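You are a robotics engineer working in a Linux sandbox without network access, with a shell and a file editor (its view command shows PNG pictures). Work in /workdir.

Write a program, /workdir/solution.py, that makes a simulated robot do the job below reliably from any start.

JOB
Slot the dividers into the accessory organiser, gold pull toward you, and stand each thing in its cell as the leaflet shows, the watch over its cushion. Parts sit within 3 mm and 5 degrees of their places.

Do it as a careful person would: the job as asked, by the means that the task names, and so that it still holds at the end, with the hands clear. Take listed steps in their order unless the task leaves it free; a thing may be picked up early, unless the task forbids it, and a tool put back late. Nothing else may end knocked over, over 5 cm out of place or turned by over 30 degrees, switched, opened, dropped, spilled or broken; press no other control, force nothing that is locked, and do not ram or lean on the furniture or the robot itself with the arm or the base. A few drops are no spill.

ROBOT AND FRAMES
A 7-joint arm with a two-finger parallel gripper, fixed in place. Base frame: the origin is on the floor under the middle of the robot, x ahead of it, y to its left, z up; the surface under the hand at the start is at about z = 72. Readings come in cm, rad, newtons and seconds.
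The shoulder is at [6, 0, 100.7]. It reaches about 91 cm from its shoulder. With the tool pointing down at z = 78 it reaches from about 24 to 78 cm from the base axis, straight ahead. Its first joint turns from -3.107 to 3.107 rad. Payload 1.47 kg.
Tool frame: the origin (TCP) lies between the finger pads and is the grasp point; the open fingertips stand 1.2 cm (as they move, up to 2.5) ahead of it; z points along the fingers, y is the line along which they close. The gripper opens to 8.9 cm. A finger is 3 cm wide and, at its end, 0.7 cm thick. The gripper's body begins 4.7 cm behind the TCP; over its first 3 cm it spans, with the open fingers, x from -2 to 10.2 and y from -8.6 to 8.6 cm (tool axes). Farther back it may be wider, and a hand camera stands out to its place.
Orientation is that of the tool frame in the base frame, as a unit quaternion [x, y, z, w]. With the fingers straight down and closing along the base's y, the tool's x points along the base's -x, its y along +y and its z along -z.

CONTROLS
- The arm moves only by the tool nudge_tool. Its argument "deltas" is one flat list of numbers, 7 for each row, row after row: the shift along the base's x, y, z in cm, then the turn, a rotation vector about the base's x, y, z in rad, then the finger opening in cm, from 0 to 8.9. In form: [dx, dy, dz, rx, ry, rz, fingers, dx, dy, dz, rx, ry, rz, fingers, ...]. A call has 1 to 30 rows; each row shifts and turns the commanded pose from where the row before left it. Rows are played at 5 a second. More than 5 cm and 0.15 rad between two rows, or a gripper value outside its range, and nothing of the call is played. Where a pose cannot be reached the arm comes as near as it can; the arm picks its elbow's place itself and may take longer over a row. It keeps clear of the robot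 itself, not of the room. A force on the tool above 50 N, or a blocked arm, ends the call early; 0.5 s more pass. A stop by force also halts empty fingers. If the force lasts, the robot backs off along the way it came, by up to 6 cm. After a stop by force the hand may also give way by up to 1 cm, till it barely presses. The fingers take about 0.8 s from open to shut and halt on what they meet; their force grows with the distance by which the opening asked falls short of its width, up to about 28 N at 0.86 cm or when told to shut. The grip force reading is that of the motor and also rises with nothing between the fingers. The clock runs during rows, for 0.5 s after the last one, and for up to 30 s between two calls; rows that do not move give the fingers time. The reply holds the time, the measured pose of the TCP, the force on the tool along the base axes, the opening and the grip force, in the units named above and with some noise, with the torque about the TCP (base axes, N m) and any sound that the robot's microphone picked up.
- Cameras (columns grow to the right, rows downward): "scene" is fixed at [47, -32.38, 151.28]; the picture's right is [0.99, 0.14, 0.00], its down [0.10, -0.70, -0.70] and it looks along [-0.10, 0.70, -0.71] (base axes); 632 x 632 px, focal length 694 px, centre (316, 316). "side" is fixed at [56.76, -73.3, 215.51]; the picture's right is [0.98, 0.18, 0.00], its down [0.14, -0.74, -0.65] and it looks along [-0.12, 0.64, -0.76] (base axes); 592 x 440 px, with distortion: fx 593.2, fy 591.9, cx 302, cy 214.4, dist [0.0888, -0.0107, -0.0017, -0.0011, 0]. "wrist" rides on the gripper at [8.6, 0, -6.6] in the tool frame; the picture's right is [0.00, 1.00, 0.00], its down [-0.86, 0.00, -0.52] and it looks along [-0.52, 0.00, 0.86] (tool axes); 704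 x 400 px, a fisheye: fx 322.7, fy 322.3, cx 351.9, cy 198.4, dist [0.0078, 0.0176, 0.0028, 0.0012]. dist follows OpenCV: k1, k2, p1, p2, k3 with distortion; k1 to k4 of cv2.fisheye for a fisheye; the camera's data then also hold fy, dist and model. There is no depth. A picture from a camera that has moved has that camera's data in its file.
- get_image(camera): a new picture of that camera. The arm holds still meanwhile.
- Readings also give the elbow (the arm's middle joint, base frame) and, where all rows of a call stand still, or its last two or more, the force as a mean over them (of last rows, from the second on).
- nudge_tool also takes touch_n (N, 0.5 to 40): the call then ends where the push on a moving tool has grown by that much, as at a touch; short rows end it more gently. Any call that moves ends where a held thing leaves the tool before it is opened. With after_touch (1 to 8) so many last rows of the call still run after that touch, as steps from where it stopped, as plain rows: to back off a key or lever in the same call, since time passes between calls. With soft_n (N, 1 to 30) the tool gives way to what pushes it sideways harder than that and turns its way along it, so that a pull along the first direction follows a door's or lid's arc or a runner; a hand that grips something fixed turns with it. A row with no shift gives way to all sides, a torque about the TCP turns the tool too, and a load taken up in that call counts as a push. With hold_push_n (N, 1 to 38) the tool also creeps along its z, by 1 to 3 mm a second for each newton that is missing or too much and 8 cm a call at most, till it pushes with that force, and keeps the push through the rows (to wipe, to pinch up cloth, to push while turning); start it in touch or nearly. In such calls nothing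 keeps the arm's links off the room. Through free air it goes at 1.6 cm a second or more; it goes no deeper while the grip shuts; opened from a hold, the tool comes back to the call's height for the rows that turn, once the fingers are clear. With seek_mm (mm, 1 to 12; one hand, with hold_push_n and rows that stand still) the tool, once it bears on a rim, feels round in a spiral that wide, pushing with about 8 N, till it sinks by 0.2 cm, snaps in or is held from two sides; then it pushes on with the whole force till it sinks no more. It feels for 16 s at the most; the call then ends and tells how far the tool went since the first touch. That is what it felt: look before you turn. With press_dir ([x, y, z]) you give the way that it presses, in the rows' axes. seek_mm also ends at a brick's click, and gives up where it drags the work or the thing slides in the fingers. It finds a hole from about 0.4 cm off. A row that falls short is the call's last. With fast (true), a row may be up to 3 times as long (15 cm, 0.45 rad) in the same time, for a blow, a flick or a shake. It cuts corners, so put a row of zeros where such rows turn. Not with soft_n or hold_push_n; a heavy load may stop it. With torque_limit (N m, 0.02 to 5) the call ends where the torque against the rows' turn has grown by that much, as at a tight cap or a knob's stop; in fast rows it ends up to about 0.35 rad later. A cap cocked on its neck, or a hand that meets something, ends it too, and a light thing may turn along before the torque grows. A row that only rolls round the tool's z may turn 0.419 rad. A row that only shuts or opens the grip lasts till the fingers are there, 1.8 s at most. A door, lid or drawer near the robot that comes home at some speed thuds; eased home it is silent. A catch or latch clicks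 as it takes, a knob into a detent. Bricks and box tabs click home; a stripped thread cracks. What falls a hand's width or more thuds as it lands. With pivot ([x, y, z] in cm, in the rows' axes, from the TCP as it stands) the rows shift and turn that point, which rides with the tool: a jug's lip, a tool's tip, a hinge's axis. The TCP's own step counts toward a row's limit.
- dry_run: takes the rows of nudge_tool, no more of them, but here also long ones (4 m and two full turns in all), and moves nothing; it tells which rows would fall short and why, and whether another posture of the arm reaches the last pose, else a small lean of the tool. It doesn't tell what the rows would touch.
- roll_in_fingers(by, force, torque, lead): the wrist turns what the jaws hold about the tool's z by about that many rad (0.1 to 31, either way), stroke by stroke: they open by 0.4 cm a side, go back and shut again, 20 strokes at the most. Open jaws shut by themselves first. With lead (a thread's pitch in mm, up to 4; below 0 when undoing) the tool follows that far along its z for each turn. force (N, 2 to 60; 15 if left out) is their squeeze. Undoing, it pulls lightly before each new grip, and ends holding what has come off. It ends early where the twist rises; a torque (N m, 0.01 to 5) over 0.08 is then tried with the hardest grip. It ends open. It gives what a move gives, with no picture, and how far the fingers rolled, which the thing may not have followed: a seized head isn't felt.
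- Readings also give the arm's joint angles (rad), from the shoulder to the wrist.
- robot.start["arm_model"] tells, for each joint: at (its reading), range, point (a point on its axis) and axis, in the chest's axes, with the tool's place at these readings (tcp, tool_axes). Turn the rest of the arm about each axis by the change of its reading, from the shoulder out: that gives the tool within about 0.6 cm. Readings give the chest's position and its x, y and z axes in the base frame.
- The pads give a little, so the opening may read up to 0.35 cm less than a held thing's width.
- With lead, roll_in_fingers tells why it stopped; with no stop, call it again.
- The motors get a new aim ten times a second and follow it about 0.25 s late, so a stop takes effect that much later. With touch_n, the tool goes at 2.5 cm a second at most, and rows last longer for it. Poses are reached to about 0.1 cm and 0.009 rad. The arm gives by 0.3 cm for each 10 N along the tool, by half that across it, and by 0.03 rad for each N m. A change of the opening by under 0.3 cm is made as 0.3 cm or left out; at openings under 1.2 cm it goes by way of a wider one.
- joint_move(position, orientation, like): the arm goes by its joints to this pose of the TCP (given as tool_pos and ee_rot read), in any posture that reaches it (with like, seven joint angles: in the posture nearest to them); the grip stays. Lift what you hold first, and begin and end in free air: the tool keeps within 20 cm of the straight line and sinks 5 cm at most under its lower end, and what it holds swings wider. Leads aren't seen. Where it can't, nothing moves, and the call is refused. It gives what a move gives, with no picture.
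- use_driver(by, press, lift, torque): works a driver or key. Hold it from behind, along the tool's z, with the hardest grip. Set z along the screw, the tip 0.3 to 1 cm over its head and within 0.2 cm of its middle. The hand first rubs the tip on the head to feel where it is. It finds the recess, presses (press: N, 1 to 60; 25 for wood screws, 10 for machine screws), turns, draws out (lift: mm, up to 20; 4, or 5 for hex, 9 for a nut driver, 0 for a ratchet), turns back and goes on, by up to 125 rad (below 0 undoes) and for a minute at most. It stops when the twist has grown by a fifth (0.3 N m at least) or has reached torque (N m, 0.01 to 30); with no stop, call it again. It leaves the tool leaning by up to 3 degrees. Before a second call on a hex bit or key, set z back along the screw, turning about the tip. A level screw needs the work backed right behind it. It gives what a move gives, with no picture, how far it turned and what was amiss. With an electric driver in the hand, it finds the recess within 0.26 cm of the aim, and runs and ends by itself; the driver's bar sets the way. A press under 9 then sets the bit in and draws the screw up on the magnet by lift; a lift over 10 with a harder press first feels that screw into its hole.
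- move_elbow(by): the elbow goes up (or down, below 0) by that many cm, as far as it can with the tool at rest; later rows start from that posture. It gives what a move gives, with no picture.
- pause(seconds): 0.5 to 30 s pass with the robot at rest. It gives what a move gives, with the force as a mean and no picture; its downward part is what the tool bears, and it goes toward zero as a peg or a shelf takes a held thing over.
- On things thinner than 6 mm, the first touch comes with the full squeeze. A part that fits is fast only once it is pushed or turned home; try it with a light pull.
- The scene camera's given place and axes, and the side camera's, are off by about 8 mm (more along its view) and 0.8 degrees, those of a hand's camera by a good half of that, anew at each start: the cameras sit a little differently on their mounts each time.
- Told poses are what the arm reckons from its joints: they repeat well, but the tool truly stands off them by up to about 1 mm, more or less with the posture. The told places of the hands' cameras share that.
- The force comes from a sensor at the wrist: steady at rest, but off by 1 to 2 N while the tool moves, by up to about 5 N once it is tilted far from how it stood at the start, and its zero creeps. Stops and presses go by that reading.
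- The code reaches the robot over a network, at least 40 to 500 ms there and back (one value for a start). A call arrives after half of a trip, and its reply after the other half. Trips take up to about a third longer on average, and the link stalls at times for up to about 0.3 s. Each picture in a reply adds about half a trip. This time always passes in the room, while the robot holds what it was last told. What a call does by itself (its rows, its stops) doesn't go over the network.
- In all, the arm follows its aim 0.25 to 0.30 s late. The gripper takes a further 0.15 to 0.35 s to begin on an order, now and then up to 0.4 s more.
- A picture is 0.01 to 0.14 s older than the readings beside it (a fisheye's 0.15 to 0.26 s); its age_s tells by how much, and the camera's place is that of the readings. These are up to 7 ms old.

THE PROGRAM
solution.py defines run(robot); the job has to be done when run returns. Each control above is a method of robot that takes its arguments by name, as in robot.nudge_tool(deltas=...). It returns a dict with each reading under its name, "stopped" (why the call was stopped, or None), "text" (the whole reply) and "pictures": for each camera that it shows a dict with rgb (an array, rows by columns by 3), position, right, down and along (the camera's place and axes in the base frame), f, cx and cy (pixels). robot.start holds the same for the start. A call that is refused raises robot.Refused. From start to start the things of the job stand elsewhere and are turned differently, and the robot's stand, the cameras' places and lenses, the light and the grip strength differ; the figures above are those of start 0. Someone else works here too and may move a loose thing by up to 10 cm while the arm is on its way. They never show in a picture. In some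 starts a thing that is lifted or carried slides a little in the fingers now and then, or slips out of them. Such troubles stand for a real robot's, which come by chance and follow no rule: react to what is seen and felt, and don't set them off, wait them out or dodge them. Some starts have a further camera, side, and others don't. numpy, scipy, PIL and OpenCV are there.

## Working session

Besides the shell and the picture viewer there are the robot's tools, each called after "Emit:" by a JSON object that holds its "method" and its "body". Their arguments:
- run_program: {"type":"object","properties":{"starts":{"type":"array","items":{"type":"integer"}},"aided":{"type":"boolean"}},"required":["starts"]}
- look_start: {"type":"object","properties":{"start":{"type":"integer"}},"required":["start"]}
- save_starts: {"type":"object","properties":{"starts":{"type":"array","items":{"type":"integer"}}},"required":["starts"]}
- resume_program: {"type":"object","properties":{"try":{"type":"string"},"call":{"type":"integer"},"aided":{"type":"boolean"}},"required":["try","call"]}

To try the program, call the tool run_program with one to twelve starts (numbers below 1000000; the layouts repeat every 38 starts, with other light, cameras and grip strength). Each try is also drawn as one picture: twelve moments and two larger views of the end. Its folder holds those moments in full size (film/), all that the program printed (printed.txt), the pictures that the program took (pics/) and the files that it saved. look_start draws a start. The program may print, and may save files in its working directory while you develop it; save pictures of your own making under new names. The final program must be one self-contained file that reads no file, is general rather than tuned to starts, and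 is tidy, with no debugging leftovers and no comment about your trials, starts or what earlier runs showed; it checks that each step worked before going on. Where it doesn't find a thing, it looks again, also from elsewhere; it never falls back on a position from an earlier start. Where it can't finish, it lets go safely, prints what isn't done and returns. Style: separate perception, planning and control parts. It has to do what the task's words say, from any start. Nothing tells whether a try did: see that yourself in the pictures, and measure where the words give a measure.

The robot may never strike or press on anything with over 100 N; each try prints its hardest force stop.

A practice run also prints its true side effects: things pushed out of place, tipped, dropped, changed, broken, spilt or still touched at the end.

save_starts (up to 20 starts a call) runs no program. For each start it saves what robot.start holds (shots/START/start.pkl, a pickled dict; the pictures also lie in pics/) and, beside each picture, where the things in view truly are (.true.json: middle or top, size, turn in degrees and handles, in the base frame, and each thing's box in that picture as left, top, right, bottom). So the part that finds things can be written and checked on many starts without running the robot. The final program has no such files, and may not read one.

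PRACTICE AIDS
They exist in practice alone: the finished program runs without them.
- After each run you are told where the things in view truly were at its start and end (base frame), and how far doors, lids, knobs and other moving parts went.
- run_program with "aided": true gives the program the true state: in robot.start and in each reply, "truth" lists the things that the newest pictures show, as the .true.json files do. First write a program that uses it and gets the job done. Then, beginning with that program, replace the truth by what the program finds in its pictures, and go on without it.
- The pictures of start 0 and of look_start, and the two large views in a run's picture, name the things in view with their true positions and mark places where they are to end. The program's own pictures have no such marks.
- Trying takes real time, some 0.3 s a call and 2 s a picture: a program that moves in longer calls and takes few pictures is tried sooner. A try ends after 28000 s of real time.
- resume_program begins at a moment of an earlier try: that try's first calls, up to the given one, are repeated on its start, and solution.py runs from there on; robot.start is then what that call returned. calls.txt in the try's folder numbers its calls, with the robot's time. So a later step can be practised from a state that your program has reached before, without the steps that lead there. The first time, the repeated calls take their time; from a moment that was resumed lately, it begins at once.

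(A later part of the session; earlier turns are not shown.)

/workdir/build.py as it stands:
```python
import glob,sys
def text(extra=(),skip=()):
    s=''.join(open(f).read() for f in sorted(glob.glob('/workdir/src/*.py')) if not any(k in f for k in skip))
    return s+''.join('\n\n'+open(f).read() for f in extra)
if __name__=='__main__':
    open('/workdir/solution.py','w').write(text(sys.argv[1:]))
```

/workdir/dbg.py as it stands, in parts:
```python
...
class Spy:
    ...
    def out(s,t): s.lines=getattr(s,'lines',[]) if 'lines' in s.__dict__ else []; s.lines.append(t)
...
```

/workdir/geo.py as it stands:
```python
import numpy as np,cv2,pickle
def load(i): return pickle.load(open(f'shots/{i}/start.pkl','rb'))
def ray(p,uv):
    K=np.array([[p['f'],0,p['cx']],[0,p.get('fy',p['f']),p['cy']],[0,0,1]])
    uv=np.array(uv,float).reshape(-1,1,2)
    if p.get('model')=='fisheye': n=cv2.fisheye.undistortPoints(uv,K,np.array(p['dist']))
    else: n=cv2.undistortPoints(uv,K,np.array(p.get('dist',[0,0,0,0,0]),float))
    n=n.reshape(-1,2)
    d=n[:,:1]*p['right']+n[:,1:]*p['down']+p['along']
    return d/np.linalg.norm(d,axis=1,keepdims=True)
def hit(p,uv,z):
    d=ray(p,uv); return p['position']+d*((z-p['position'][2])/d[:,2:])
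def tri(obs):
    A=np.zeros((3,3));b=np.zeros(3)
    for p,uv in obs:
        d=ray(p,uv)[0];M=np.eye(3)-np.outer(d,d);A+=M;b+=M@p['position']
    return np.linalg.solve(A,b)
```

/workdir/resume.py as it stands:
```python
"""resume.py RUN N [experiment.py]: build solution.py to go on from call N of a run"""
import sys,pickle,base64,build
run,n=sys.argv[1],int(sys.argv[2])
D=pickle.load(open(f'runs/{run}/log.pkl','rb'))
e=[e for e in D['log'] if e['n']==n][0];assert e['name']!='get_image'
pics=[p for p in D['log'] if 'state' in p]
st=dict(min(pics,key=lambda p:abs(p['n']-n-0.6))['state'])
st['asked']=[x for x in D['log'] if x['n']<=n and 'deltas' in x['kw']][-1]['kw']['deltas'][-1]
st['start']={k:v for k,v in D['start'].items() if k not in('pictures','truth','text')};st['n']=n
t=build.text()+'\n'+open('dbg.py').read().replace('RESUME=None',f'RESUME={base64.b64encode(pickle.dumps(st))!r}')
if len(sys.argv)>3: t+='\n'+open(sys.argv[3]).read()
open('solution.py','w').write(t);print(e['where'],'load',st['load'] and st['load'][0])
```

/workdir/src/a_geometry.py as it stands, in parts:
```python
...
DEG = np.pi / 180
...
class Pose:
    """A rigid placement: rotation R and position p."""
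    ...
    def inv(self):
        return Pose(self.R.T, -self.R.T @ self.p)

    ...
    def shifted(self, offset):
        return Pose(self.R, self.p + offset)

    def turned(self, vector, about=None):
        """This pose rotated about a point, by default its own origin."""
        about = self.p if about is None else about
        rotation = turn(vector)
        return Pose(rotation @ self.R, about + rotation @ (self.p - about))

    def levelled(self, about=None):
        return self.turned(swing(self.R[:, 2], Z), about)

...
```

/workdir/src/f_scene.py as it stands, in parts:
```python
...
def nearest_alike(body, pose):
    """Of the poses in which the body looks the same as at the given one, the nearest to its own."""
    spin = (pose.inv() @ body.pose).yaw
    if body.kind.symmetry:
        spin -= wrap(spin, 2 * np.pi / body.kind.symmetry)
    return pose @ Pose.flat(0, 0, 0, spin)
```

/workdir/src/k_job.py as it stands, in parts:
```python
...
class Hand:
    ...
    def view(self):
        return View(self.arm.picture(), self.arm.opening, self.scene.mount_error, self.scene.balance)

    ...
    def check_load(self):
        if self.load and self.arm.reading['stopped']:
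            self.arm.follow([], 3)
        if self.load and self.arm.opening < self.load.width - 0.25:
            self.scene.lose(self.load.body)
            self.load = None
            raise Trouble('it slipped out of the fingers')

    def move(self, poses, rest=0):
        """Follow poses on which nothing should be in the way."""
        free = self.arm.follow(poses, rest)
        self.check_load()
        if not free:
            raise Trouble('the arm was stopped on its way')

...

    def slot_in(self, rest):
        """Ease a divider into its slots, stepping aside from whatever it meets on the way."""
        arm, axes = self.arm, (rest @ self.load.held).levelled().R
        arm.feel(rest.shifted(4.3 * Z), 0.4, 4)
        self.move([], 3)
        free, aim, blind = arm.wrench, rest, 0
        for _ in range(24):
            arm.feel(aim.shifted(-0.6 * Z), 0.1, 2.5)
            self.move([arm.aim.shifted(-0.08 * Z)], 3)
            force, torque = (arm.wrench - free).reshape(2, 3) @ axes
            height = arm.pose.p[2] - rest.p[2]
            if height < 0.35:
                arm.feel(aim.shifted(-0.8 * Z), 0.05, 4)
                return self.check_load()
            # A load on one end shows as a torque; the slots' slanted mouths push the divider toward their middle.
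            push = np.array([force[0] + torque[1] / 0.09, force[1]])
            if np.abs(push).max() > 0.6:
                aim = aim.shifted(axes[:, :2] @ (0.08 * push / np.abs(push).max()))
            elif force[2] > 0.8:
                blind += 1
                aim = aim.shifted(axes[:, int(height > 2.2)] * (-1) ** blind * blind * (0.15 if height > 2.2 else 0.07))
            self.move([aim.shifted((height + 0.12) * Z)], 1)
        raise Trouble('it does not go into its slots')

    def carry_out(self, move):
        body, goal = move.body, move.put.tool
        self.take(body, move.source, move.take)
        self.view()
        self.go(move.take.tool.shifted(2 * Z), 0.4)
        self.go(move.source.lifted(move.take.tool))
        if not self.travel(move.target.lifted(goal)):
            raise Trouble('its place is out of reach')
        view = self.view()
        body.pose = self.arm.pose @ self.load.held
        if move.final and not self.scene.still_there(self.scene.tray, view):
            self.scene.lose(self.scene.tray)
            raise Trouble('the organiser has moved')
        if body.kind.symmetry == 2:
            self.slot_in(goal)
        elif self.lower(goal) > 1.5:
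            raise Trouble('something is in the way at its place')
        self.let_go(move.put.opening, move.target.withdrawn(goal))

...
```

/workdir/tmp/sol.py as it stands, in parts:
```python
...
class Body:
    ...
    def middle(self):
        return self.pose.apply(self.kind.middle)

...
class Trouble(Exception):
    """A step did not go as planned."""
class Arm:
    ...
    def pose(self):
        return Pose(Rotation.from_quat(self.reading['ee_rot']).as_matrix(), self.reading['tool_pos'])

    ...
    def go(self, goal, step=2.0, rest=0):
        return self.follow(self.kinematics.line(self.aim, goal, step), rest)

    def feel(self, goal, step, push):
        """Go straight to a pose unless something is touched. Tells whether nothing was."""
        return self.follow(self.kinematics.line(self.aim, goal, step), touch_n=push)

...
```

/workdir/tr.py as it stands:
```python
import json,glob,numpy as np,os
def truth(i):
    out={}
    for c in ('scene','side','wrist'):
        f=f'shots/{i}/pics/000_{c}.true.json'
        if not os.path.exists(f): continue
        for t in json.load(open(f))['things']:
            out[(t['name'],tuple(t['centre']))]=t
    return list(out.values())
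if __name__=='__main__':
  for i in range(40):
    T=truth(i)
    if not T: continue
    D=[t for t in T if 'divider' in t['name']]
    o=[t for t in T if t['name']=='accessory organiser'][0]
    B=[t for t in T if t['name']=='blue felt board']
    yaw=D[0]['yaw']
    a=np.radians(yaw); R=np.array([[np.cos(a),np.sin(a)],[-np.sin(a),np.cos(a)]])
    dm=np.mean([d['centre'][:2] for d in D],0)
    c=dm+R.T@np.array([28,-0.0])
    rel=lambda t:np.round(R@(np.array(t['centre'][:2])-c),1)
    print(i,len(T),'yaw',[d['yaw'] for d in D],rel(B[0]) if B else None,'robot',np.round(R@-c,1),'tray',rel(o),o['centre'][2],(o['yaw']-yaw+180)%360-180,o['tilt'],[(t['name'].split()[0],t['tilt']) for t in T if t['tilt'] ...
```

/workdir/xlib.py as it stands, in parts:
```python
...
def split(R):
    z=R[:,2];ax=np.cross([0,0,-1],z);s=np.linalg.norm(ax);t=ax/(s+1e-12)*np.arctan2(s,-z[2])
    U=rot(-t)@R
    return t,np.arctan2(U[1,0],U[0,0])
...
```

```bash
cd /workdir && cat > e1.py <<'E'
def experiment(job,spy):
    H,S,arm=job.hand,job.scene,job.arm
    step=S.parts.index(H.load.body);H.load.body.pose=arm.pose@H.load.held
    goal=nearest_alike(H.load.body,S.goal(step));rest=goal@H.load.held.inv();base=rest
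    for off in [(0,0,0),(0.15,0,0),(-0.15,0,0),(0,0.2,0),(0,-0.2,0),(0.3,0,0),(-0.3,0.15,0),(0,0,0.8),(0.1,0.35,0),(0,-0.4,-0.5),(0,0,0)]:
        n0=spy.n;spy.out(f'    # offset {off} axes {np.round(goal.R[:2,:2].T.ravel(),2)}')
        try:
            H.slot_in(base.shifted(goal.R@(off[0],off[1],0)).turned(off[2]*DEG*Z));ok=True
        except Trouble as t: ok=str(t)
        print(off,ok,spy.n-n0,'calls; end',np.round((arm.pose.p-rest.p)@goal.R,2))
        if ok is True: base=Pose(rest.R,(*arm.pose.p[:2],rest.p[2]))
        if not H.load: break
        arm.go(arm.aim.shifted((rest.p[2]+6-arm.aim.p[2])*Z),0.5,2);H.view()
E
python3 resume.py 012_start3 168 e1.py
```

```text
do_step/carry_out/travel load 3
```

Emit:
{"method": "resume_program", "body": {"try": "012_start3", "call": 168, "aided": true}}

```text
start 3: the program ran to its end; ended at 877 s after 342 calls; force stops 0; side effects: ao short1 is still touched; picture: runs/013_start3/film.png
truly, at the start (base frame, cm): accessory organiser middle [26.8, 44.4, 75.0], turned -132.0 degrees; long divider middle [-1.8, 59.0, 74.4], turned -45.0 degrees; short divider middle [2.8, 63.6, 74.4], turned -45.0 degrees; long divider middle [7.4, 68.2, 74.4], turned -45.0 degrees; short divider middle [12.0, 72.8, 74.4], turned -45.0 degrees; coiled tan belt middle [40.4, 8.4, 74.9], turned -145.0 degrees; amber scent bottle middle [60.2, 29.1, 76.5], turned -2.0 degrees; coiled navy belt middle [52.6, 40.9, 74.9], turned 38.0 degrees; red nail varnish middle [59.9, 47.5, 75.6], turned 121.0 degrees; watch cushion middle [38.2, 28.2, 75.9], turned 174.0 degrees; white nail varnish middle [49.4, -0.1, 75.6], turned 175.0 degrees; purple ring case middle [56.0, 10.3, 74.3], turned -60.0 degrees;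 green balm pot middle [51.5, 25.8, 75.2], turned -60.0 degrees; teal ring case middle [57.6, 21.3, 75.2], turned -51.0 degrees; gold bangle watch middle [37.7, 16.8, 73.8], turned -45.0 degrees; blue felt board middle [25.1, 46.3, 73.0], turned -45.0 degrees
truly, at the end (base frame, cm): accessory organiser middle [25.9, 46.7, 75.0], turned -45.0 degrees; long divider middle [24.1, 45.0, 75.7], turned 135.0 degrees; short divider middle [23.8, 49.6, 75.7], turned -135.0 degrees; long divider middle [28.5, 49.4, 75.7], turned 135.0 degrees; short divider middle [28.8, 44.8, 81.6], turned 45.0 degrees; coiled tan belt middle [40.4, 8.4, 74.9], turned -145.0 degrees; amber scent bottle middle [60.2, 29.1, 76.5], turned -2.0 degrees; coiled navy belt middle [52.6, 40.9, 74.9], turned 38.0 degrees; red nail varnish middle [59.9, 47.5, 75.6], turned 121.0 degrees; watch cushion middle [38.2, 28.2, 75.9], turned 174.0 degrees; white nail varnish middle [49.4, -0.1, 75.6], turned 175.0 degrees; purple ring case middle [56.0, 10.3, 74.3], turned -60.0 degrees; green balm pot middle [51.5, 25.8, 75.2], turned -60.0 degrees; teal ring case middle [57.6, 21.3, 75.2], turned -51.0 degrees; gold bangle watch middle [37.7, 16.8, 73.8], turned -45.0 degrees; blue felt board middle [25.1, 46.4, 73.0], turned -45.0 degrees
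(0, 0, 0) True 10 calls; end [-0.07  0.    0.15]
(0.15, 0, 0) True 19 calls; end [-0.07 -0.04  0.13]
(-0.15, 0, 0) True 9 calls; end [-0.22 -0.02  0.14]
(0, 0.2, 0) True 15 calls; end [-0.17 -0.06  0.12]
(0, -0.2, 0) True 22 calls; end [-0.09 -0.1   0.12]
(0.3, 0, 0) True 27 calls; end [-0.12 -0.07  0.14]
(-0.3, 0.15, 0) True 54 calls; end [-0.22 -0.17  0.13]
(0, 0, 0.8) True 24 calls; end [-0.17 -0.24  0.14]
(0.1, 0.35, 0) True 36 calls; end [-0.1  -0.22  0.14]
[476] (0, -0.4, -0.5) it does not go into its slots 74 calls; end [-0.73 -0.69  3.14]
(0, 0, 0) True 30 calls; end [ 0.15 -0.32  0.06]
calls 510 time 876 cpu 3
```

```bash
cd /workdir; cat > slog.py <<'E'
import sys,numpy as np,re
lo,hi=int(sys.argv[2]),int(sys.argv[3]);A=None;first=True
for l in open(f'runs/{sys.argv[1]}/log.txt'):
    if '# offset' in l:
        a=np.array(l.split('axes [')[1].split(']')[0].split(),float).reshape(2,2);A=np.eye(3);A[:2,:2]=a;first=True;txt=l;continue
    if l[0]==' ' or 'slot_in' not in l: continue
    t=l.split();n=int(t[0]);i=t.index('p');p=np.array(t[i+1:i+4],float);F=np.array(t[i+5:i+8],float);M=np.array(t[i+9:i+12],float)
    if 'P0' not in globals(): P0=p*(1,1,0)+(0,0,p[2]-4.3)
    if first and t[4]=='3': F0,M0=F,M;first=False;(lo<=n<=hi) and print(txt.strip()[:30]);continue
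    if lo<=n<=hi and not first and t[4]=='4': print(n,np.round(A@(p-P0),2),'F',np.round(A@(F-F0),1),'M',np.round(A@(M-M0),2))
E
python3 slog.py 013_start3 169 510
```

```text
# offset (0, 0, 0) axes [ 0.7 
172 [ 0.04 -0.    3.15] F [-0.1  0.1  1.7] M [-0.01 -0.18  0.  ]
176 [-0.15  0.01  0.24] F [-0.4 -0.2  3.4] M [-0.02  0.19  0.  ]
# offset (0.15, 0, 0) axes [ 0
184 [-0.07 -0.01  3.12] F [-0.2 -0.2  0.2] M [0.   0.04 0.  ]
187 [0.12 0.01 3.2 ] F [-0.1  0.   0.2] M [-0.02 -0.02  0.  ]
190 [-0.03  0.03  3.16] F [-1.1 -0.1  2. ] M [-0.01 -0.06  0.  ]
193 [-0.06 -0.01  3.09] F [-1.5  0.1  1.9] M [-0.04 -0.12  0.  ]
197 [-0.14 -0.03  0.21] F [-0.6 -0.3  3.6] M [-0.03  0.08 -0.01]
# offset (-0.15, 0, 0) axes [ 
205 [-0.25 -0.02  2.56] F [ 0.2 -0.1 -0.1] M [ 0.04  0.03 -0.02]
208 [-0.32 -0.03  0.23] F [-0.  -0.3  0.3] M [ 0.04  0.07 -0.02]
# offset (0, 0.2, 0) axes [ 0.
216 [-0.34  0.11  3.04] F [ 1.  -1.7  2.4] M [-0.08 -0.02 -0.07]
219 [-0.27  0.12  3.  ] F [ 1.1 -1.8  2.6] M [-0.08  0.02 -0.05]
222 [-0.22  0.05  2.9 ] F [ 0.6 -0.6  1. ] M [-0.06 -0.06 -0.06]
225 [-0.25 -0.05  0.21] F [ 0.2 -0.2  2.7] M [ 0.02  0.23 -0.01]
# offset (0, -0.2, 0) axes [ 0
233 [-0.23 -0.32  3.22] F [0.  0.1 2.5] M [-0.02 -0.05  0.  ]
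236 [-0.23 -0.38  3.22] F [ 0.4 -0.1  2.8] M [-0.01  0.23  0.  ]
239 [-0.2  -0.38  3.21] F [ 0.6 -0.1  2.1] M [0.04 0.02 0.  ]
242 [-0.07 -0.46  3.22] F [0.1 0.1 1.8] M [-0.01 -0.13  0.01]
245 [-0.12 -0.37  3.21] F [0.5 0.2 1.9] M [-0.   -0.03  0.  ]
249 [-0.18 -0.09  0.23] F [ 0.1  0.1 -0.1] M [-0.01  0.02 -0.03]
# offset (0.3, 0, 0) axes [ 0.
257 [ 0.2  -0.09  3.11] F [0.4 0.2 1.1] M [ 0.01 -0.12  0.02]
260 [ 0.05 -0.06  3.11] F [0.2 0.1 1.6] M [-0.01 -0.12  0.01]
263 [-0.04 -0.07  3.05] F [0.1 0.3 1.2] M [-0.01 -0.13  0.01]
266 [-0.05 -0.06  3.02] F [ 0.3 -0.   1.5] M [ 0.04 -0.13  0.02]
269 [-0.19 -0.05  2.64] F [-0.  -0.1  0. ] M [ 0.01  0.01 -0.02]
272 [-0.2  -0.06  2.66] F [0.  0.1 0. ] M [-0.01  0.01  0.01]
275 [-0.2  -0.07  2.61] F [0.1 0.1 0. ] M [-0.02  0.02 -0.01]
278 [-0.18 -0.06  0.23] F [0.6 0.2 1.1] M [-0.01  0.09  0.  ]
# offset (-0.3, 0.15, 0) axes 
286 [-0.44  0.02  3.2 ] F [0.1 0.1 0. ] M [-0.01  0.01  0.02]
289 [-0.52  0.12  3.22] F [-1.1 -0.1  2.8] M [-0.04 -0.08 -0.01]
292 [-0.58  0.05  3.09] F [ 0.1 -0.6  2.6] M [-0.05  0.15  0.03]
295 [-0.56  0.15  3.16] F [-0.7  0.   2.7] M [-0.07 -0.01  0.02]
298 [-0.52  0.    3.05] F [-0.1  0.1  0.1] M [-0.05  0.01 -0.01]
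301 [-0.6   0.08  3.08] F [ 1.5 -1.3  2.9] M [-0.11  0.06 -0.03]
304 [-0.55 -0.01  2.95] F [0.6 0.1 1. ] M [-0.03  0.08  0.01]
307 [-0.44  0.01  2.96] F [ 0.6 -0.4  1.8] M [-0.06  0.16  0.06]
310 [-0.32  0.03  2.97] F [-0.3 -0.1  2. ] M [-0.01  0.06  0.01]
313 [-0.33 -0.16  2.95] F [ 0.4 -0.   2.2] M [0.02 0.16 0.  ]
316 [-0.22 -0.13  2.84] F [ 0.3 -0.   1.9] M [-0.03  0.13  0.  ]
319 [-0.15 -0.12  2.83] F [ 0.3 -0.   2.1] M [0.02 0.17 0.05]
322 [-0.06 -0.18  2.72] F [0.6 0.5 1.7] M [0.02 0.05 0.06]
325 [-0.06 -0.11  0.53] F [ 0.2 -0.4  1.7] M [ 0.02 -0.18  0.02]
328 [-0.11 -0.12  0.52] F [-1.1 -0.6  1.9] M [ 0.03 -0.16 -0.01]
331 [-0.14 -0.16  0.47] F [ 0.1 -0.1  1.4] M [ 0.02 -0.18  0.02]
334 [-0.28 -0.17  0.41] F [0.2 0.1 0.2] M [-0.02 -0.06 -0.01]
# offset (0, 0, 0.8) axes [ 0.
342 [-0.28 -0.17  2.97] F [-0.4 -0.1  2.5] M [-0.03  0.   -0.13]
345 [-0.31 -0.24  2.97] F [-0.2  1.3  2.4] M [ 0.06  0.23 -0.19]
348 [-0.21 -0.3   3.01] F [1.3 1.8 2. ] M [ 0.08  0.15 -0.2 ]
351 [-0.21 -0.26  3.03] F [-0.4  0.6  0.3] M [ 0.06  0.01 -0.1 ]
354 [-0.14 -0.25  2.96] F [-2.7  0.3  1. ] M [ 0.05 -0.01 -0.01]
357 [-0.18 -0.19  1.38] F [-0.5 -0.3  0.4] M [ 0.02 -0.06 -0.13]
360 [-0.28 -0.23  0.27] F [-0.8 -0.2  0.2] M [ 0.01 -0.09 -0.13]
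# offset (0.1, 0.35, 0) axes [
368 [-0.18  0.14  3.21] F [-0.8 -0.1  2.3] M [-0.02 -0.16  0.01]
371 [-0.2   0.04  3.14] F [-0.4 -0.5  2.6] M [ 0.    0.07 -0.04]
374 [-0.25 -0.05  3.08] F [0.4 0.1 2.4] M [-0.02  0.19  0.01]
377 [-0.17  0.02  3.11] F [-2.  -0.6  3.3] M [-0.01  0.09  0.  ]
380 [-0.2  -0.06  3.05] F [0.4 0.1 2.6] M [0.02 0.24 0.  ]
383 [-0.2  -0.07  3.08] F [-0.3  0.1  0.2] M [-0.01  0.01  0.01]
386 [-0.16 -0.11  3.14] F [-0.7 -0.1  0.5] M [-0.03  0.   -0.01]
389 [-0.16 -0.13  3.05] F [ 0.4 -0.2  2.2] M [-0.03  0.07 -0.03]
392 [-0.14 -0.13  2.98] F [-0.4 -0.7  1.2] M [-0.03  0.   -0.01]
395 [-0.25 -0.17  2.68] F [-0.9 -2.2  0.2] M [-0.1   0.09  0.19]
398 [-0.18 -0.21  0.26] F [-0.4 -0.4  0. ] M [ 0.06 -0.01  0.1 ]
# offset (0, -0.4, -0.5) axes 
406 [-0.11 -0.58  3.18] F [0.3 0.1 2. ] M [ 0.02 -0.13  0.  ]
409 [-0.24 -0.63  3.18] F [-0.  -0.1  2.2] M [ 0.02 -0.16  0.  ]
412 [-0.34 -0.56  3.17] F [0.2 0.1 0.4] M [-0.01 -0.01  0.02]
415 [-0.34 -0.6   3.1 ] F [0.  0.6 2.3] M [-0.02 -0.06 -0.04]
418 [-0.4  -0.56  3.14] F [-0.4 -0.1  0.3] M [-0.01 -0.05  0.  ]
421 [-0.5  -0.59  3.17] F [0.1 0.3 1.8] M [-0.01 -0.19  0.02]
424 [-0.59 -0.5   3.16] F [ 0.5 -0.1  1.9] M [ 0.01  0.13 -0.01]
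427 [-0.45 -0.55  3.17] F [-0.1 -0.4  3.7] M [0.02 0.27 0.01]
430 [-0.39 -0.47  3.17] F [ 0.1 -0.1  1.4] M [ 0.03 -0.16  0.  ]
433 [-0.51 -0.62  3.14] F [-0.4 -0.3  3.9] M [ 0.02  0.16 -0.01]
436 [-0.41 -0.49  3.11] F [0.9 0.1 2.1] M [ 0.02  0.15 -0.01]
439 [-0.36 -0.62  3.17] F [-0.3 -0.3  3.3] M [0.01 0.23 0.  ]
442 [-0.23 -0.51  3.09] F [ 0.8 -0.3  1.6] M [-0.03 -0.15 -0.03]
445 [-0.36 -0.57  3.09] F [0.2 0.4 1.7] M [-0.05 -0.13  0.  ]
448 [-0.4  -0.63  3.16] F [-0.2 -0.1  2.2] M [ 0.01 -0.14  0.  ]
451 [-0.55 -0.54  3.15] F [-0.1 -0.3  3.1] M [0.   0.25 0.01]
454 [-0.35 -0.64  3.14] F [-0.4 -0.1  3.1] M [-0.05  0.25  0.02]
457 [-0.38 -0.56  3.09] F [0.4 0.4 1.9] M [ 0.01 -0.09  0.  ]
460 [-0.39 -0.55  3.19] F [-0.3  0.   0.3] M [-0.01 -0.04  0.  ]
463 [-0.44 -0.58  3.12] F [0.3 0.3 1.5] M [-0.   -0.17  0.03]
466 [-0.6  -0.54  3.14] F [-0.2 -0.1  3. ] M [-0.01  0.06  0.  ]
469 [-0.6  -0.67  3.21] F [-0.1 -0.1  0.3] M [0.01 0.04 0.01]
472 [-0.55 -0.67  3.13] F [-0.6 -0.1  2.3] M [ 0.01 -0.09 -0.01]
475 [-0.66 -0.69  3.13] F [ 0.1 -0.6  2.8] M [-0.01 -0.06 -0.01]
# offset (0, 0, 0) axes [ 0.7 
482 [-0.22 -0.23  3.06] F [-0.1 -0.1 -0.1] M [-0.01  0.01 -0.01]
485 [-0.23 -0.22  2.89] F [ 0.1 -0.4 -0.2] M [ 0.05  0.02 -0.03]
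488 [-0.18 -0.2   2.81] F [ 0.2 -0.1 -0.2] M [ 0.01  0.04 -0.02]
491 [-0.1  -0.25  2.79] F [ 0.1 -0.4  0.1] M [0.03 0.06 0.02]
494 [-0.02 -0.28  2.69] F [0.  0.1 0.4] M [0.01 0.04 0.06]
497 [-0.04 -0.25  2.64] F [ 0.1 -0.6 -0.1] M [0.01 0.06 0.04]
500 [ 0.05 -0.3   2.64] F [-0.4  0.4 -0.1] M [0.04 0.05 0.04]
503 [ 0.1  -0.3   2.52] F [ 0.1  0.1 -0.1] M [ 0.01 -0.01  0.03]
506 [ 0.05 -0.31  0.21] F [ 0.5 -0.2  0.3] M [0.05 0.12 0.13]
```

```bash
cd /workdir && python3 - <<'E'
s=open('src/k_job.py').read()
a=s.index("    def slot_in(");b=s.index("    def carry_out(")
s=s[:a]+'''    def slot_in(self, rest):
        """Ease a divider into its slots, stepping aside from whatever it meets on the way."""
        arm, axes = self.arm, (rest @ self.load.held).levelled().R
        arm.feel(rest.shifted(4.3 * Z), 0.4, 4)
        self.move([], 3)
        free, aim, stalls = arm.wrench, rest, 0
        for _ in range(28):
            arm.feel(aim.shifted(-0.8 * Z), 0.1, 2.5)
            if arm.pose.p[2] < rest.p[2] + 0.9:
                arm.feel(aim.shifted(-0.9 * Z), 0.06, 6)
            self.check_load()
            height = arm.pose.p[2] - rest.p[2]
            if height < 0.35:
                return
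            self.move([arm.aim.shifted(-0.08 * Z)], 3)
            force, torque = (arm.wrench - free).reshape(2, 3) @ axes
            if np.linalg.norm(force) < 0.9:
                continue
            # A load on one end shows as a torque; the slots' slanted mouths push the divider toward their middle.
            push = np.array([force[0] + torque[1] / 0.09, force[1]])
            step = 0.08 * push / max(np.abs(push).max(), 0.8)
            stalls += height > 2.5 and abs(force[1]) < 0.7
            if stalls and stalls % 4 == 0 and abs(force[1]) < 0.7:
                step[1] += 0.07 * stalls * (-1) ** (stalls // 4)
            aim = aim.shifted(axes[:, :2] @ step).turned(np.clip(2.5 * torque[2], -0.3, 0.3) * DEG * Z)
            self.move([aim.shifted((height + 0.12) * Z)], 1)
        raise Trouble('it does not go into its slots')

'''+s[b:]
open('src/k_job.py','w').write(s)
E
cat p1.py; time python3 p1.py "[0,4,7,19,23]" | cut -c1-220
```

```text
from dev import *
from geo import load
from tr import truth
def scene_of(i):
    T=truth(i);S=Scene();S.board=Body(BOARD,true_board(T).shifted(0));S.board.pose=S.board.pose@Pose(p=(0,0.2,0))
    known=None
    for r in RUNS:
        if r.endswith(f'start{i}'): known=prepared(r)
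    lf=[t for t in T if t['name']=='leaflet']
    S.leaflet=Body(LEAFLET_STAND,S.board.pose@Pose(p=(0,21,-0.9)))
    if known:
        B=known[3];S.leaflet=find_leaflet(known[1],known[2],known[4])
    else:
        B=[]
        for t in T:
            if not kind_of(t): continue
            b=true_body(t)
            if t['tilt']>2 and b.kind is not TRAY:
                l=S.board.pose.local(b.middle)[:2];k=np.argmax(abs(l)-BOARD_HALF)
                b.pose=b.pose.turned(t['tilt']*DEG*np.cross(Z,S.board.pose.R[:,k]*np.sign(l[k])),b.middle)
            B.append(b)
        xs=[S.board.pose.local(b.middle) for b in B if b.kind.symmetry!=2];xs=[q[0] for q in xs if q[1]>17]
        if xs and min(xs)<25: S.leaflet.pose=S.leaflet.pose@Pose(p=(min(xs)-25,0,0))
    S.tray=[b for b in B if b.kind is TRAY][0]
    B=sorted(B,key=lambda b:np.linalg.norm(b.middle[:2]))
    for k,(kind,_) in enumerate(LEAFLET_STEPS):
        c=[b for b in B if b.kind is kind and b not in S.parts];S.parts[k]=c[0] if c else None
    S.holders=[Body(HOLDERS,p.pose) for p in S.parts[:4]]
    return S
if __name__=='__main__':
  for i in eval(sys.argv[1]):
    S=scene_of(i);K=Kinematics(load(i));P=Planner(K,S);t0=time.time();out=f'{i}:'
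    r=P.turning()
    if r is None: out+=' NO TURN';S.tray.pose=S.board.pose
    else: out+=f' turn lift {r[2]} n {len(r[3])} c {r[1].cost+r[1].grasp.cost:.1f}';S.tray.pose=(r[3][-1]@r[1].grasp.tool.inv()).shifted(-r[2]*Z);out+=f' {S.board.pose.local(S.tray.pose.p)[:2].round()}'
    for k in range(14):
        if S.parts[k] is None: out+=' missing';continue
        out+=' |'
        for n in range(4):
            m=P.transfer(k)
            if m is None: out+=f' NONE {S.parts[k].kind.name} {S.board.pose.local(S.parts[k].middle).round()}';S.parts[k].pose=S.goal(k);break
            out+=('' if m.final else ' S' if m.body is S.parts[k] else ' CLEAR')+f' {m.cost:.1f}'
            if len(sys.argv)>2: print(m.body.kind.name,[ (round(c.leeway,2),round(c.opening,2),round(np.arccos(-c.tool.R[2,2]*0.99999)/DEG),round(c.cost,2)) for c in (m.take,m.put)],m.put.grasp.tool.p,round(fingertip_lead(m.put.grasp.width),2),len(P.close_views(m.body)))
            m.body.pose=m.target.pose
            if m.final: break
    print(out,round(time.time()-t0),flush=True)
0: turn lift 0.5 n 21 c 0.0 [-3.  1.] | 0.1 | 0.1 | 0.1 | 0.8 | 1.4 | 0.7 | 1.4 | 0.0 | 0.2 | 0.0 | 1.5 | 1.4 | S 0.5 1.3 | 0.7 28
4: turn lift 0.5 n 16 c 0.0 [0. 1.] | 0.1 | 0.1 | 0.1 | 0.8 | 1.4 | S 2.0 S 4.3 0.7 | 1.4 | 0.0 | 0.2 | 0.0 | 1.5 | 0.9 | 1.3 | 0.7 27
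7: turn lift 0.5 n 23 c 0.0 [ 0. -3.] | 0.1 | 0.1 | 0.1 | 0.8 | 1.4 | 0.7 | 1.5 | 0.0 | 0.2 | 0.0 | 1.3 | 0.9 | S 2.1 S 4.3 1.3 | 0.7 27
19: turn lift 0.5 n 16 c 0.0 [0. 1.] | 0.1 | 0.1 | 0.1 | 1.7 | 1.4 | 2.8 | 1.4 | 0.0 | 0.2 | S 2.0 4.5 | 1.3 | 0.9 | S 2.9 1.3 | 0.7 39
23: turn lift 0.5 n 25 c 0.0 [-2.  1.] | 0.1 | 0.1 | 0.1 | 0.8 | 2.4 | 0.7 | 1.4 | 0.0 | 0.2 | 0.0 | 1.3 | 0.9 | S 2.9 1.3 | S 5.8 0.7 25
real	2m30.527s
user	3m12.223s
sys	0m0.444s
```

```bash
cd /workdir && python3 build.py dbg.py && python3 -c "import ast;ast.parse(open('solution.py').read())"
```

```text
(no output)
```

Emit:
{"method": "run_program", "body": {"starts": [42,57,45,61], "aided": true}}

```text
start 42: the program ran to its end; ended at 1311 s after 765 calls; force stops 0; side effects: none; picture: runs/014_start42/film.png
truly, at the start (base frame, cm): accessory organiser middle [26.6, 43.5, 75.0], turned -130.0 degrees; long divider middle [-1.8, 59.0, 74.4], turned -45.0 degrees; short divider middle [2.8, 63.6, 74.4], turned -45.0 degrees; long divider middle [7.4, 68.2, 74.4], turned -45.0 degrees; short divider middle [12.0, 72.8, 74.4], turned -45.0 degrees; coiled tan belt middle [57.3, 37.1, 74.9], turned 151.0 degrees; amber scent bottle middle [54.3, 49.6, 73.9], turned 56.0 degrees; coiled navy belt middle [44.5, 38.2, 74.9], turned 105.0 degrees; red nail varnish middle [39.1, 27.5, 76.5], turned 88.0 degrees; watch cushion middle [45.0, 7.7, 75.9], turned 114.0 degrees; white nail varnish middle [61.4, 23.2, 76.5], turned 51.0 degrees; purple ring case middle [56.3, 11.9, 74.7], turned 124.0 degrees; green balm pot middle [49.7, 29.4, 75.2], turned 94.0 degrees; teal ring case middle [54.2, 20.1, 75.2], turned 142.0 degrees; gold bangle watch middle [36.5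, 14.6, 73.8], turned -154.0 degrees
truly, at the end (base frame, cm): accessory organiser middle [27.5, 46.9, 75.0], turned -48.0 degrees; long divider middle [25.7, 45.3, 75.7], turned -48.0 degrees; short divider middle [2.8, 63.6, 74.4], turned -45.0 degrees; long divider middle [30.3, 49.4, 75.7], turned -48.0 degrees; short divider middle [10.5, 71.3, 73.7], turned -45.0 degrees; coiled tan belt middle [57.3, 37.1, 74.9], turned 151.0 degrees; amber scent bottle middle [54.3, 49.6, 73.9], turned 56.0 degrees; coiled navy belt middle [44.5, 38.2, 74.9], turned 105.0 degrees; red nail varnish middle [39.1, 27.5, 76.5], turned 88.0 degrees; watch cushion middle [45.0, 7.7, 75.9], turned 114.0 degrees; white nail varnish middle [61.4, 23.2, 76.5], turned 51.0 degrees; purple ring case middle [56.3, 11.9, 74.7], turned 124.0 degrees; green balm pot middle [49.7, 29.4, 75.2], turned 94.0 degrees; teal ring case middle [54.2, 20.1, 75.2], turned 142.0 degrees; gold bangle watch middle [36.5, 14.6, 73.8], turned -154.0 degrees
[110] long divider: it slipped out of the fingers
[304] short divider: it does not go into its slots
[328] short divider: the organiser has moved
[510] short divider: it does not go into its slots
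[535] short divider: the organiser has moved
[713] short divider: it does not go into its slots
[735] short divider: the grip is wrong
[749] short divider: the grip is wrong
[763] short divider: the grip is wrong
Not in place: long divider, long divider, short divider, short divider, tan belt, scent bottle, navy belt, red varnish, watch cushion, white varnish, purple ring case, balm pot, teal ring case, watch
calls 765 time 1311 cpu 45

start 57: the program ran to its end; ended at 1108 s after 622 calls; force stops 0; side effects: none; picture: runs/014_start57/film.png
truly, at the start (base frame, cm): accessory organiser middle [44.6, 48.3, 75.0], turned -132.0 degrees; long divider middle [10.9, 60.0, 74.4], turned -45.0 degrees; short divider middle [15.4, 64.7, 74.4], turned -45.0 degrees; long divider middle [20.0, 69.3, 74.4], turned -45.0 degrees; short divider middle [24.6, 73.9, 74.4], turned -45.0 degrees; coiled tan belt middle [65.6, 22.4, 74.9], turned 25.0 degrees; amber scent bottle middle [75.1, 43.2, 75.6], turned -144.0 degrees; coiled navy belt middle [42.5, 25.7, 74.9], turned -45.0 degrees; red nail varnish middle [71.7, 27.0, 76.5], turned -82.0 degrees; watch cushion middle [54.2, 11.1, 75.9], turned 0.0 degrees; white nail varnish middle [74.8, 13.0, 73.5], turned -141.0 degrees; purple ring case middle [69.9, 4.6, 74.3], turned -142.0 degrees; green balm pot middle [63.2, 41.1, 75.2], turned -55.0 degrees; teal ring case middle [81.1, 39.3, 74.3], turned -158.0 degrees; gold bangle watch middle [49.6, 18.6, 73.8], turned 77.0 degrees
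truly, at the end (base frame, cm): accessory organiser middle [38.1, 47.9, 75.0], turned -45.0 degrees; long divider middle [36.3, 46.2, 75.7], turned -45.0 degrees; short divider middle [41.0, 45.9, 75.7], turned -135.0 degrees; long divider middle [40.8, 50.5, 75.7], turned -45.0 degrees; short divider middle [36.1, 50.9, 75.7], turned -135.0 degrees; coiled tan belt middle [38.1, 57.7, 76.2], turned -44.0 degrees; amber scent bottle middle [42.9, 52.8, 77.8], turned -135.0 degrees; coiled navy belt middle [48.0, 47.9, 76.2], turned -44.0 degrees; red nail varnish middle [33.6, 53.4, 77.8], turned -52.0 degrees; watch cushion middle [38.5, 48.4, 77.2], turned 31.0 degrees; white nail varnish middle [43.6, 43.5, 77.8], turned -135.0 degrees; purple ring case middle [29.2, 48.9, 76.5], turned -135.0 degrees; green balm pot middle [34.2, 44.1, 76.5], turned -84.0 degrees; teal ring case middle [39.2, 39.0, 76.5], turned 45.0 degrees; gold bangle watch middle [38.4, 48.2, 78.3], turned -44.0 degrees
[569] long divider: there is no way to move it
[578] long divider: there is no way to move it
[585] long divider: there is no way to move it
[592] long divider: there is no way to move it
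[599] long divider: there is no way to move it
[606] long divider: there is no way to move it
[613] long divider: there is no way to move it
[620] long divider: there is no way to move it
Not in place: long divider, short divider
calls 622 time 1108 cpu 113

start 45: the program ran to its end; ended at 1170 s after 668 calls; force stops 0; side effects: none; picture: runs/014_start45/film.png
truly, at the start (base frame, cm): accessory organiser middle [23.5, 50.5, 75.0], turned 53.0 degrees; long divider middle [-1.8, 59.0, 74.4], turned -45.0 degrees; short divider middle [2.8, 63.6, 74.4], turned -45.0 degrees; long divider middle [7.4, 68.2, 74.4], turned -45.0 degrees; short divider middle [12.0, 72.8, 74.4], turned -45.0 degrees; coiled tan belt middle [33.1, 15.9, 74.9], turned -99.0 degrees; amber scent bottle middle [53.6, 32.7, 76.5], turned 171.0 degrees; coiled navy belt middle [59.4, 15.4, 74.5], turned 96.0 degrees; red nail varnish middle [51.8, 2.2, 75.6], turned 147.0 degrees; watch cushion middle [41.1, 9.6, 75.9], turned 104.0 degrees; white nail varnish middle [48.4, 28.9, 76.5], turned 115.0 degrees; purple ring case middle [44.6, 46.5, 75.2], turned 3.0 degrees; green balm pot middle [57.4, 25.1, 75.2], turned -136.0 degrees; teal ring case middle [62.1, 36.9, 74.0], turned 159.0 degrees; gold bangle watch middle [33.4, 28.4, 73.8], turned 118.0 degrees; blue felt board middle [25.1, 46.3, 73.0], turned -45.0 degrees
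truly, at the end (base frame, cm): accessory organiser middle [22.4, 43.7, 75.0], turned -45.0 degrees; long divider middle [20.6, 42.0, 75.7], turned 135.0 degrees; short divider middle [20.4, 46.7, 75.7], turned -135.0 degrees; long divider middle [25.0, 46.4, 75.7], turned -45.0 degrees; short divider middle [25.3, 41.7, 75.7], turned -135.0 degrees; coiled tan belt middle [22.3, 53.5, 76.2], turned -43.0 degrees; amber scent bottle middle [27.1, 48.6, 77.8], turned -135.0 degrees; coiled navy belt middle [32.1, 43.6, 76.2], turned -45.0 degrees; red nail varnish middle [17.8, 49.1, 77.8], turned -169.0 degrees; watch cushion middle [22.8, 44.2, 77.2], turned 134.0 degrees; white nail varnish middle [27.7, 39.3, 77.8], turned 130.0 degrees; purple ring case middle [13.4, 44.8, 76.5], turned 45.0 degrees; green balm pot middle [18.4, 39.9, 76.5], turned -166.0 degrees; teal ring case middle [23.4, 34.9, 76.5], turned 135.0 degrees; gold bangle watch middle [22.5, 44.1, 78.3], turned -45.0 degrees; blue felt board middle [25.1, 46.3, 73.0], turned -45.0 degrees
[553] long divider: there is no way to move it
[560] long divider: there is no way to move it
[567] long divider: there is no way to move it
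[574] long divider: there is no way to move it
[583] long divider: there is no way to move it
[590] long divider: there is no way to move it
[597] long divider: there is no way to move it
[612] short divider: there is no way to move it
[619] short divider: there is no way to move it
[626] short divider: there is no way to move it
[635] short divider: there is no way to move it
[642] short divider: there is no way to move it
[649] short divider: there is no way to move it
[656] short divider: there is no way to move it
[665] short divider: there is no way to move it
Not in place: short divider
calls 667 time 1170 cpu 107

start 61: the program ran to its end; ended at 1483 s after 877 calls; force stops 0; side effects: none; picture: runs/014_start61/film.png
truly, at the start (base frame, cm): accessory organiser middle [39.7, 41.8, 75.0], turned 60.0 degrees; long divider middle [15.9, 55.5, 74.4], turned -45.0 degrees; short divider middle [20.5, 60.1, 74.4], turned -45.0 degrees; long divider middle [25.1, 64.7, 74.4], turned -45.0 degrees; short divider middle [29.7, 69.3, 74.4], turned -45.0 degrees; coiled tan belt middle [76.3, 15.1, 74.9], turned 41.0 degrees; amber scent bottle middle [62.3, 14.1, 76.5], turned 148.0 degrees; coiled navy belt middle [73.3, 4.0, 74.0], turned -78.0 degrees; red nail varnish middle [72.7, 21.1, 76.5], turned 110.0 degrees; watch cushion middle [58.2, 5.2, 75.9], turned 19.0 degrees; white nail varnish middle [53.7, 13.4, 76.5], turned 168.0 degrees; purple ring case middle [53.0, 24.4, 75.2], turned 89.0 degrees; green balm pot middle [58.5, 36.7, 75.2], turned 144.0 degrees; teal ring case middle [82.4, 29.7, 74.3], turned 49.0 degrees; gold bangle watch middle [82.9, 37.7, 72.9], turned 74.0 degrees
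truly, at the end (base frame, cm): accessory organiser middle [41.2, 44.2, 75.0], turned -44.0 degrees; long divider middle [43.8, 46.9, 75.7], turned 136.0 degrees; short divider middle [44.2, 42.3, 75.7], turned -134.0 degrees; long divider middle [39.5, 42.5, 75.7], turned 136.0 degrees; short divider middle [39.1, 47.1, 75.7], turned 46.0 degrees; coiled tan belt middle [40.9, 53.8, 76.2], turned -43.0 degrees; amber scent bottle middle [45.9, 49.1, 77.8], turned 136.0 degrees; coiled navy belt middle [50.9, 44.3, 76.2], turned -43.0 degrees; red nail varnish middle [36.6, 49.5, 77.8], turned 143.0 degrees; watch cushion middle [41.6, 44.7, 77.2], turned 66.0 degrees; white nail varnish middle [46.7, 39.7, 77.8], turned -161.0 degrees; purple ring case middle [32.3, 45.1, 76.5], turned 136.0 degrees; green balm pot middle [37.3, 40.2, 76.5], turned -155.0 degrees; teal ring case middle [42.4, 35.3, 76.5], turned -43.0 degrees; gold bangle watch middle [41.5, 44.3, 78.3], turned -43.0 degrees
[182] long divider: it does not go into its slots
[385] scent bottle: it has moved
[693] watch: it slipped out of the fingers
[784] short divider: there is no way to move it
[823] short divider: there is no way to move it
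[830] short divider: there is no way to move it
[837] short divider: there is no way to move it
[844] short divider: there is no way to move it
[851] short divider: there is no way to move it
[858] short divider: there is no way to move it
[865] short divider: there is no way to move it
[874] short divider: there is no way to move it
Not in place: short divider, short divider, purple ring case, teal ring case, watch
calls 877 time 1483 cpu 114
```

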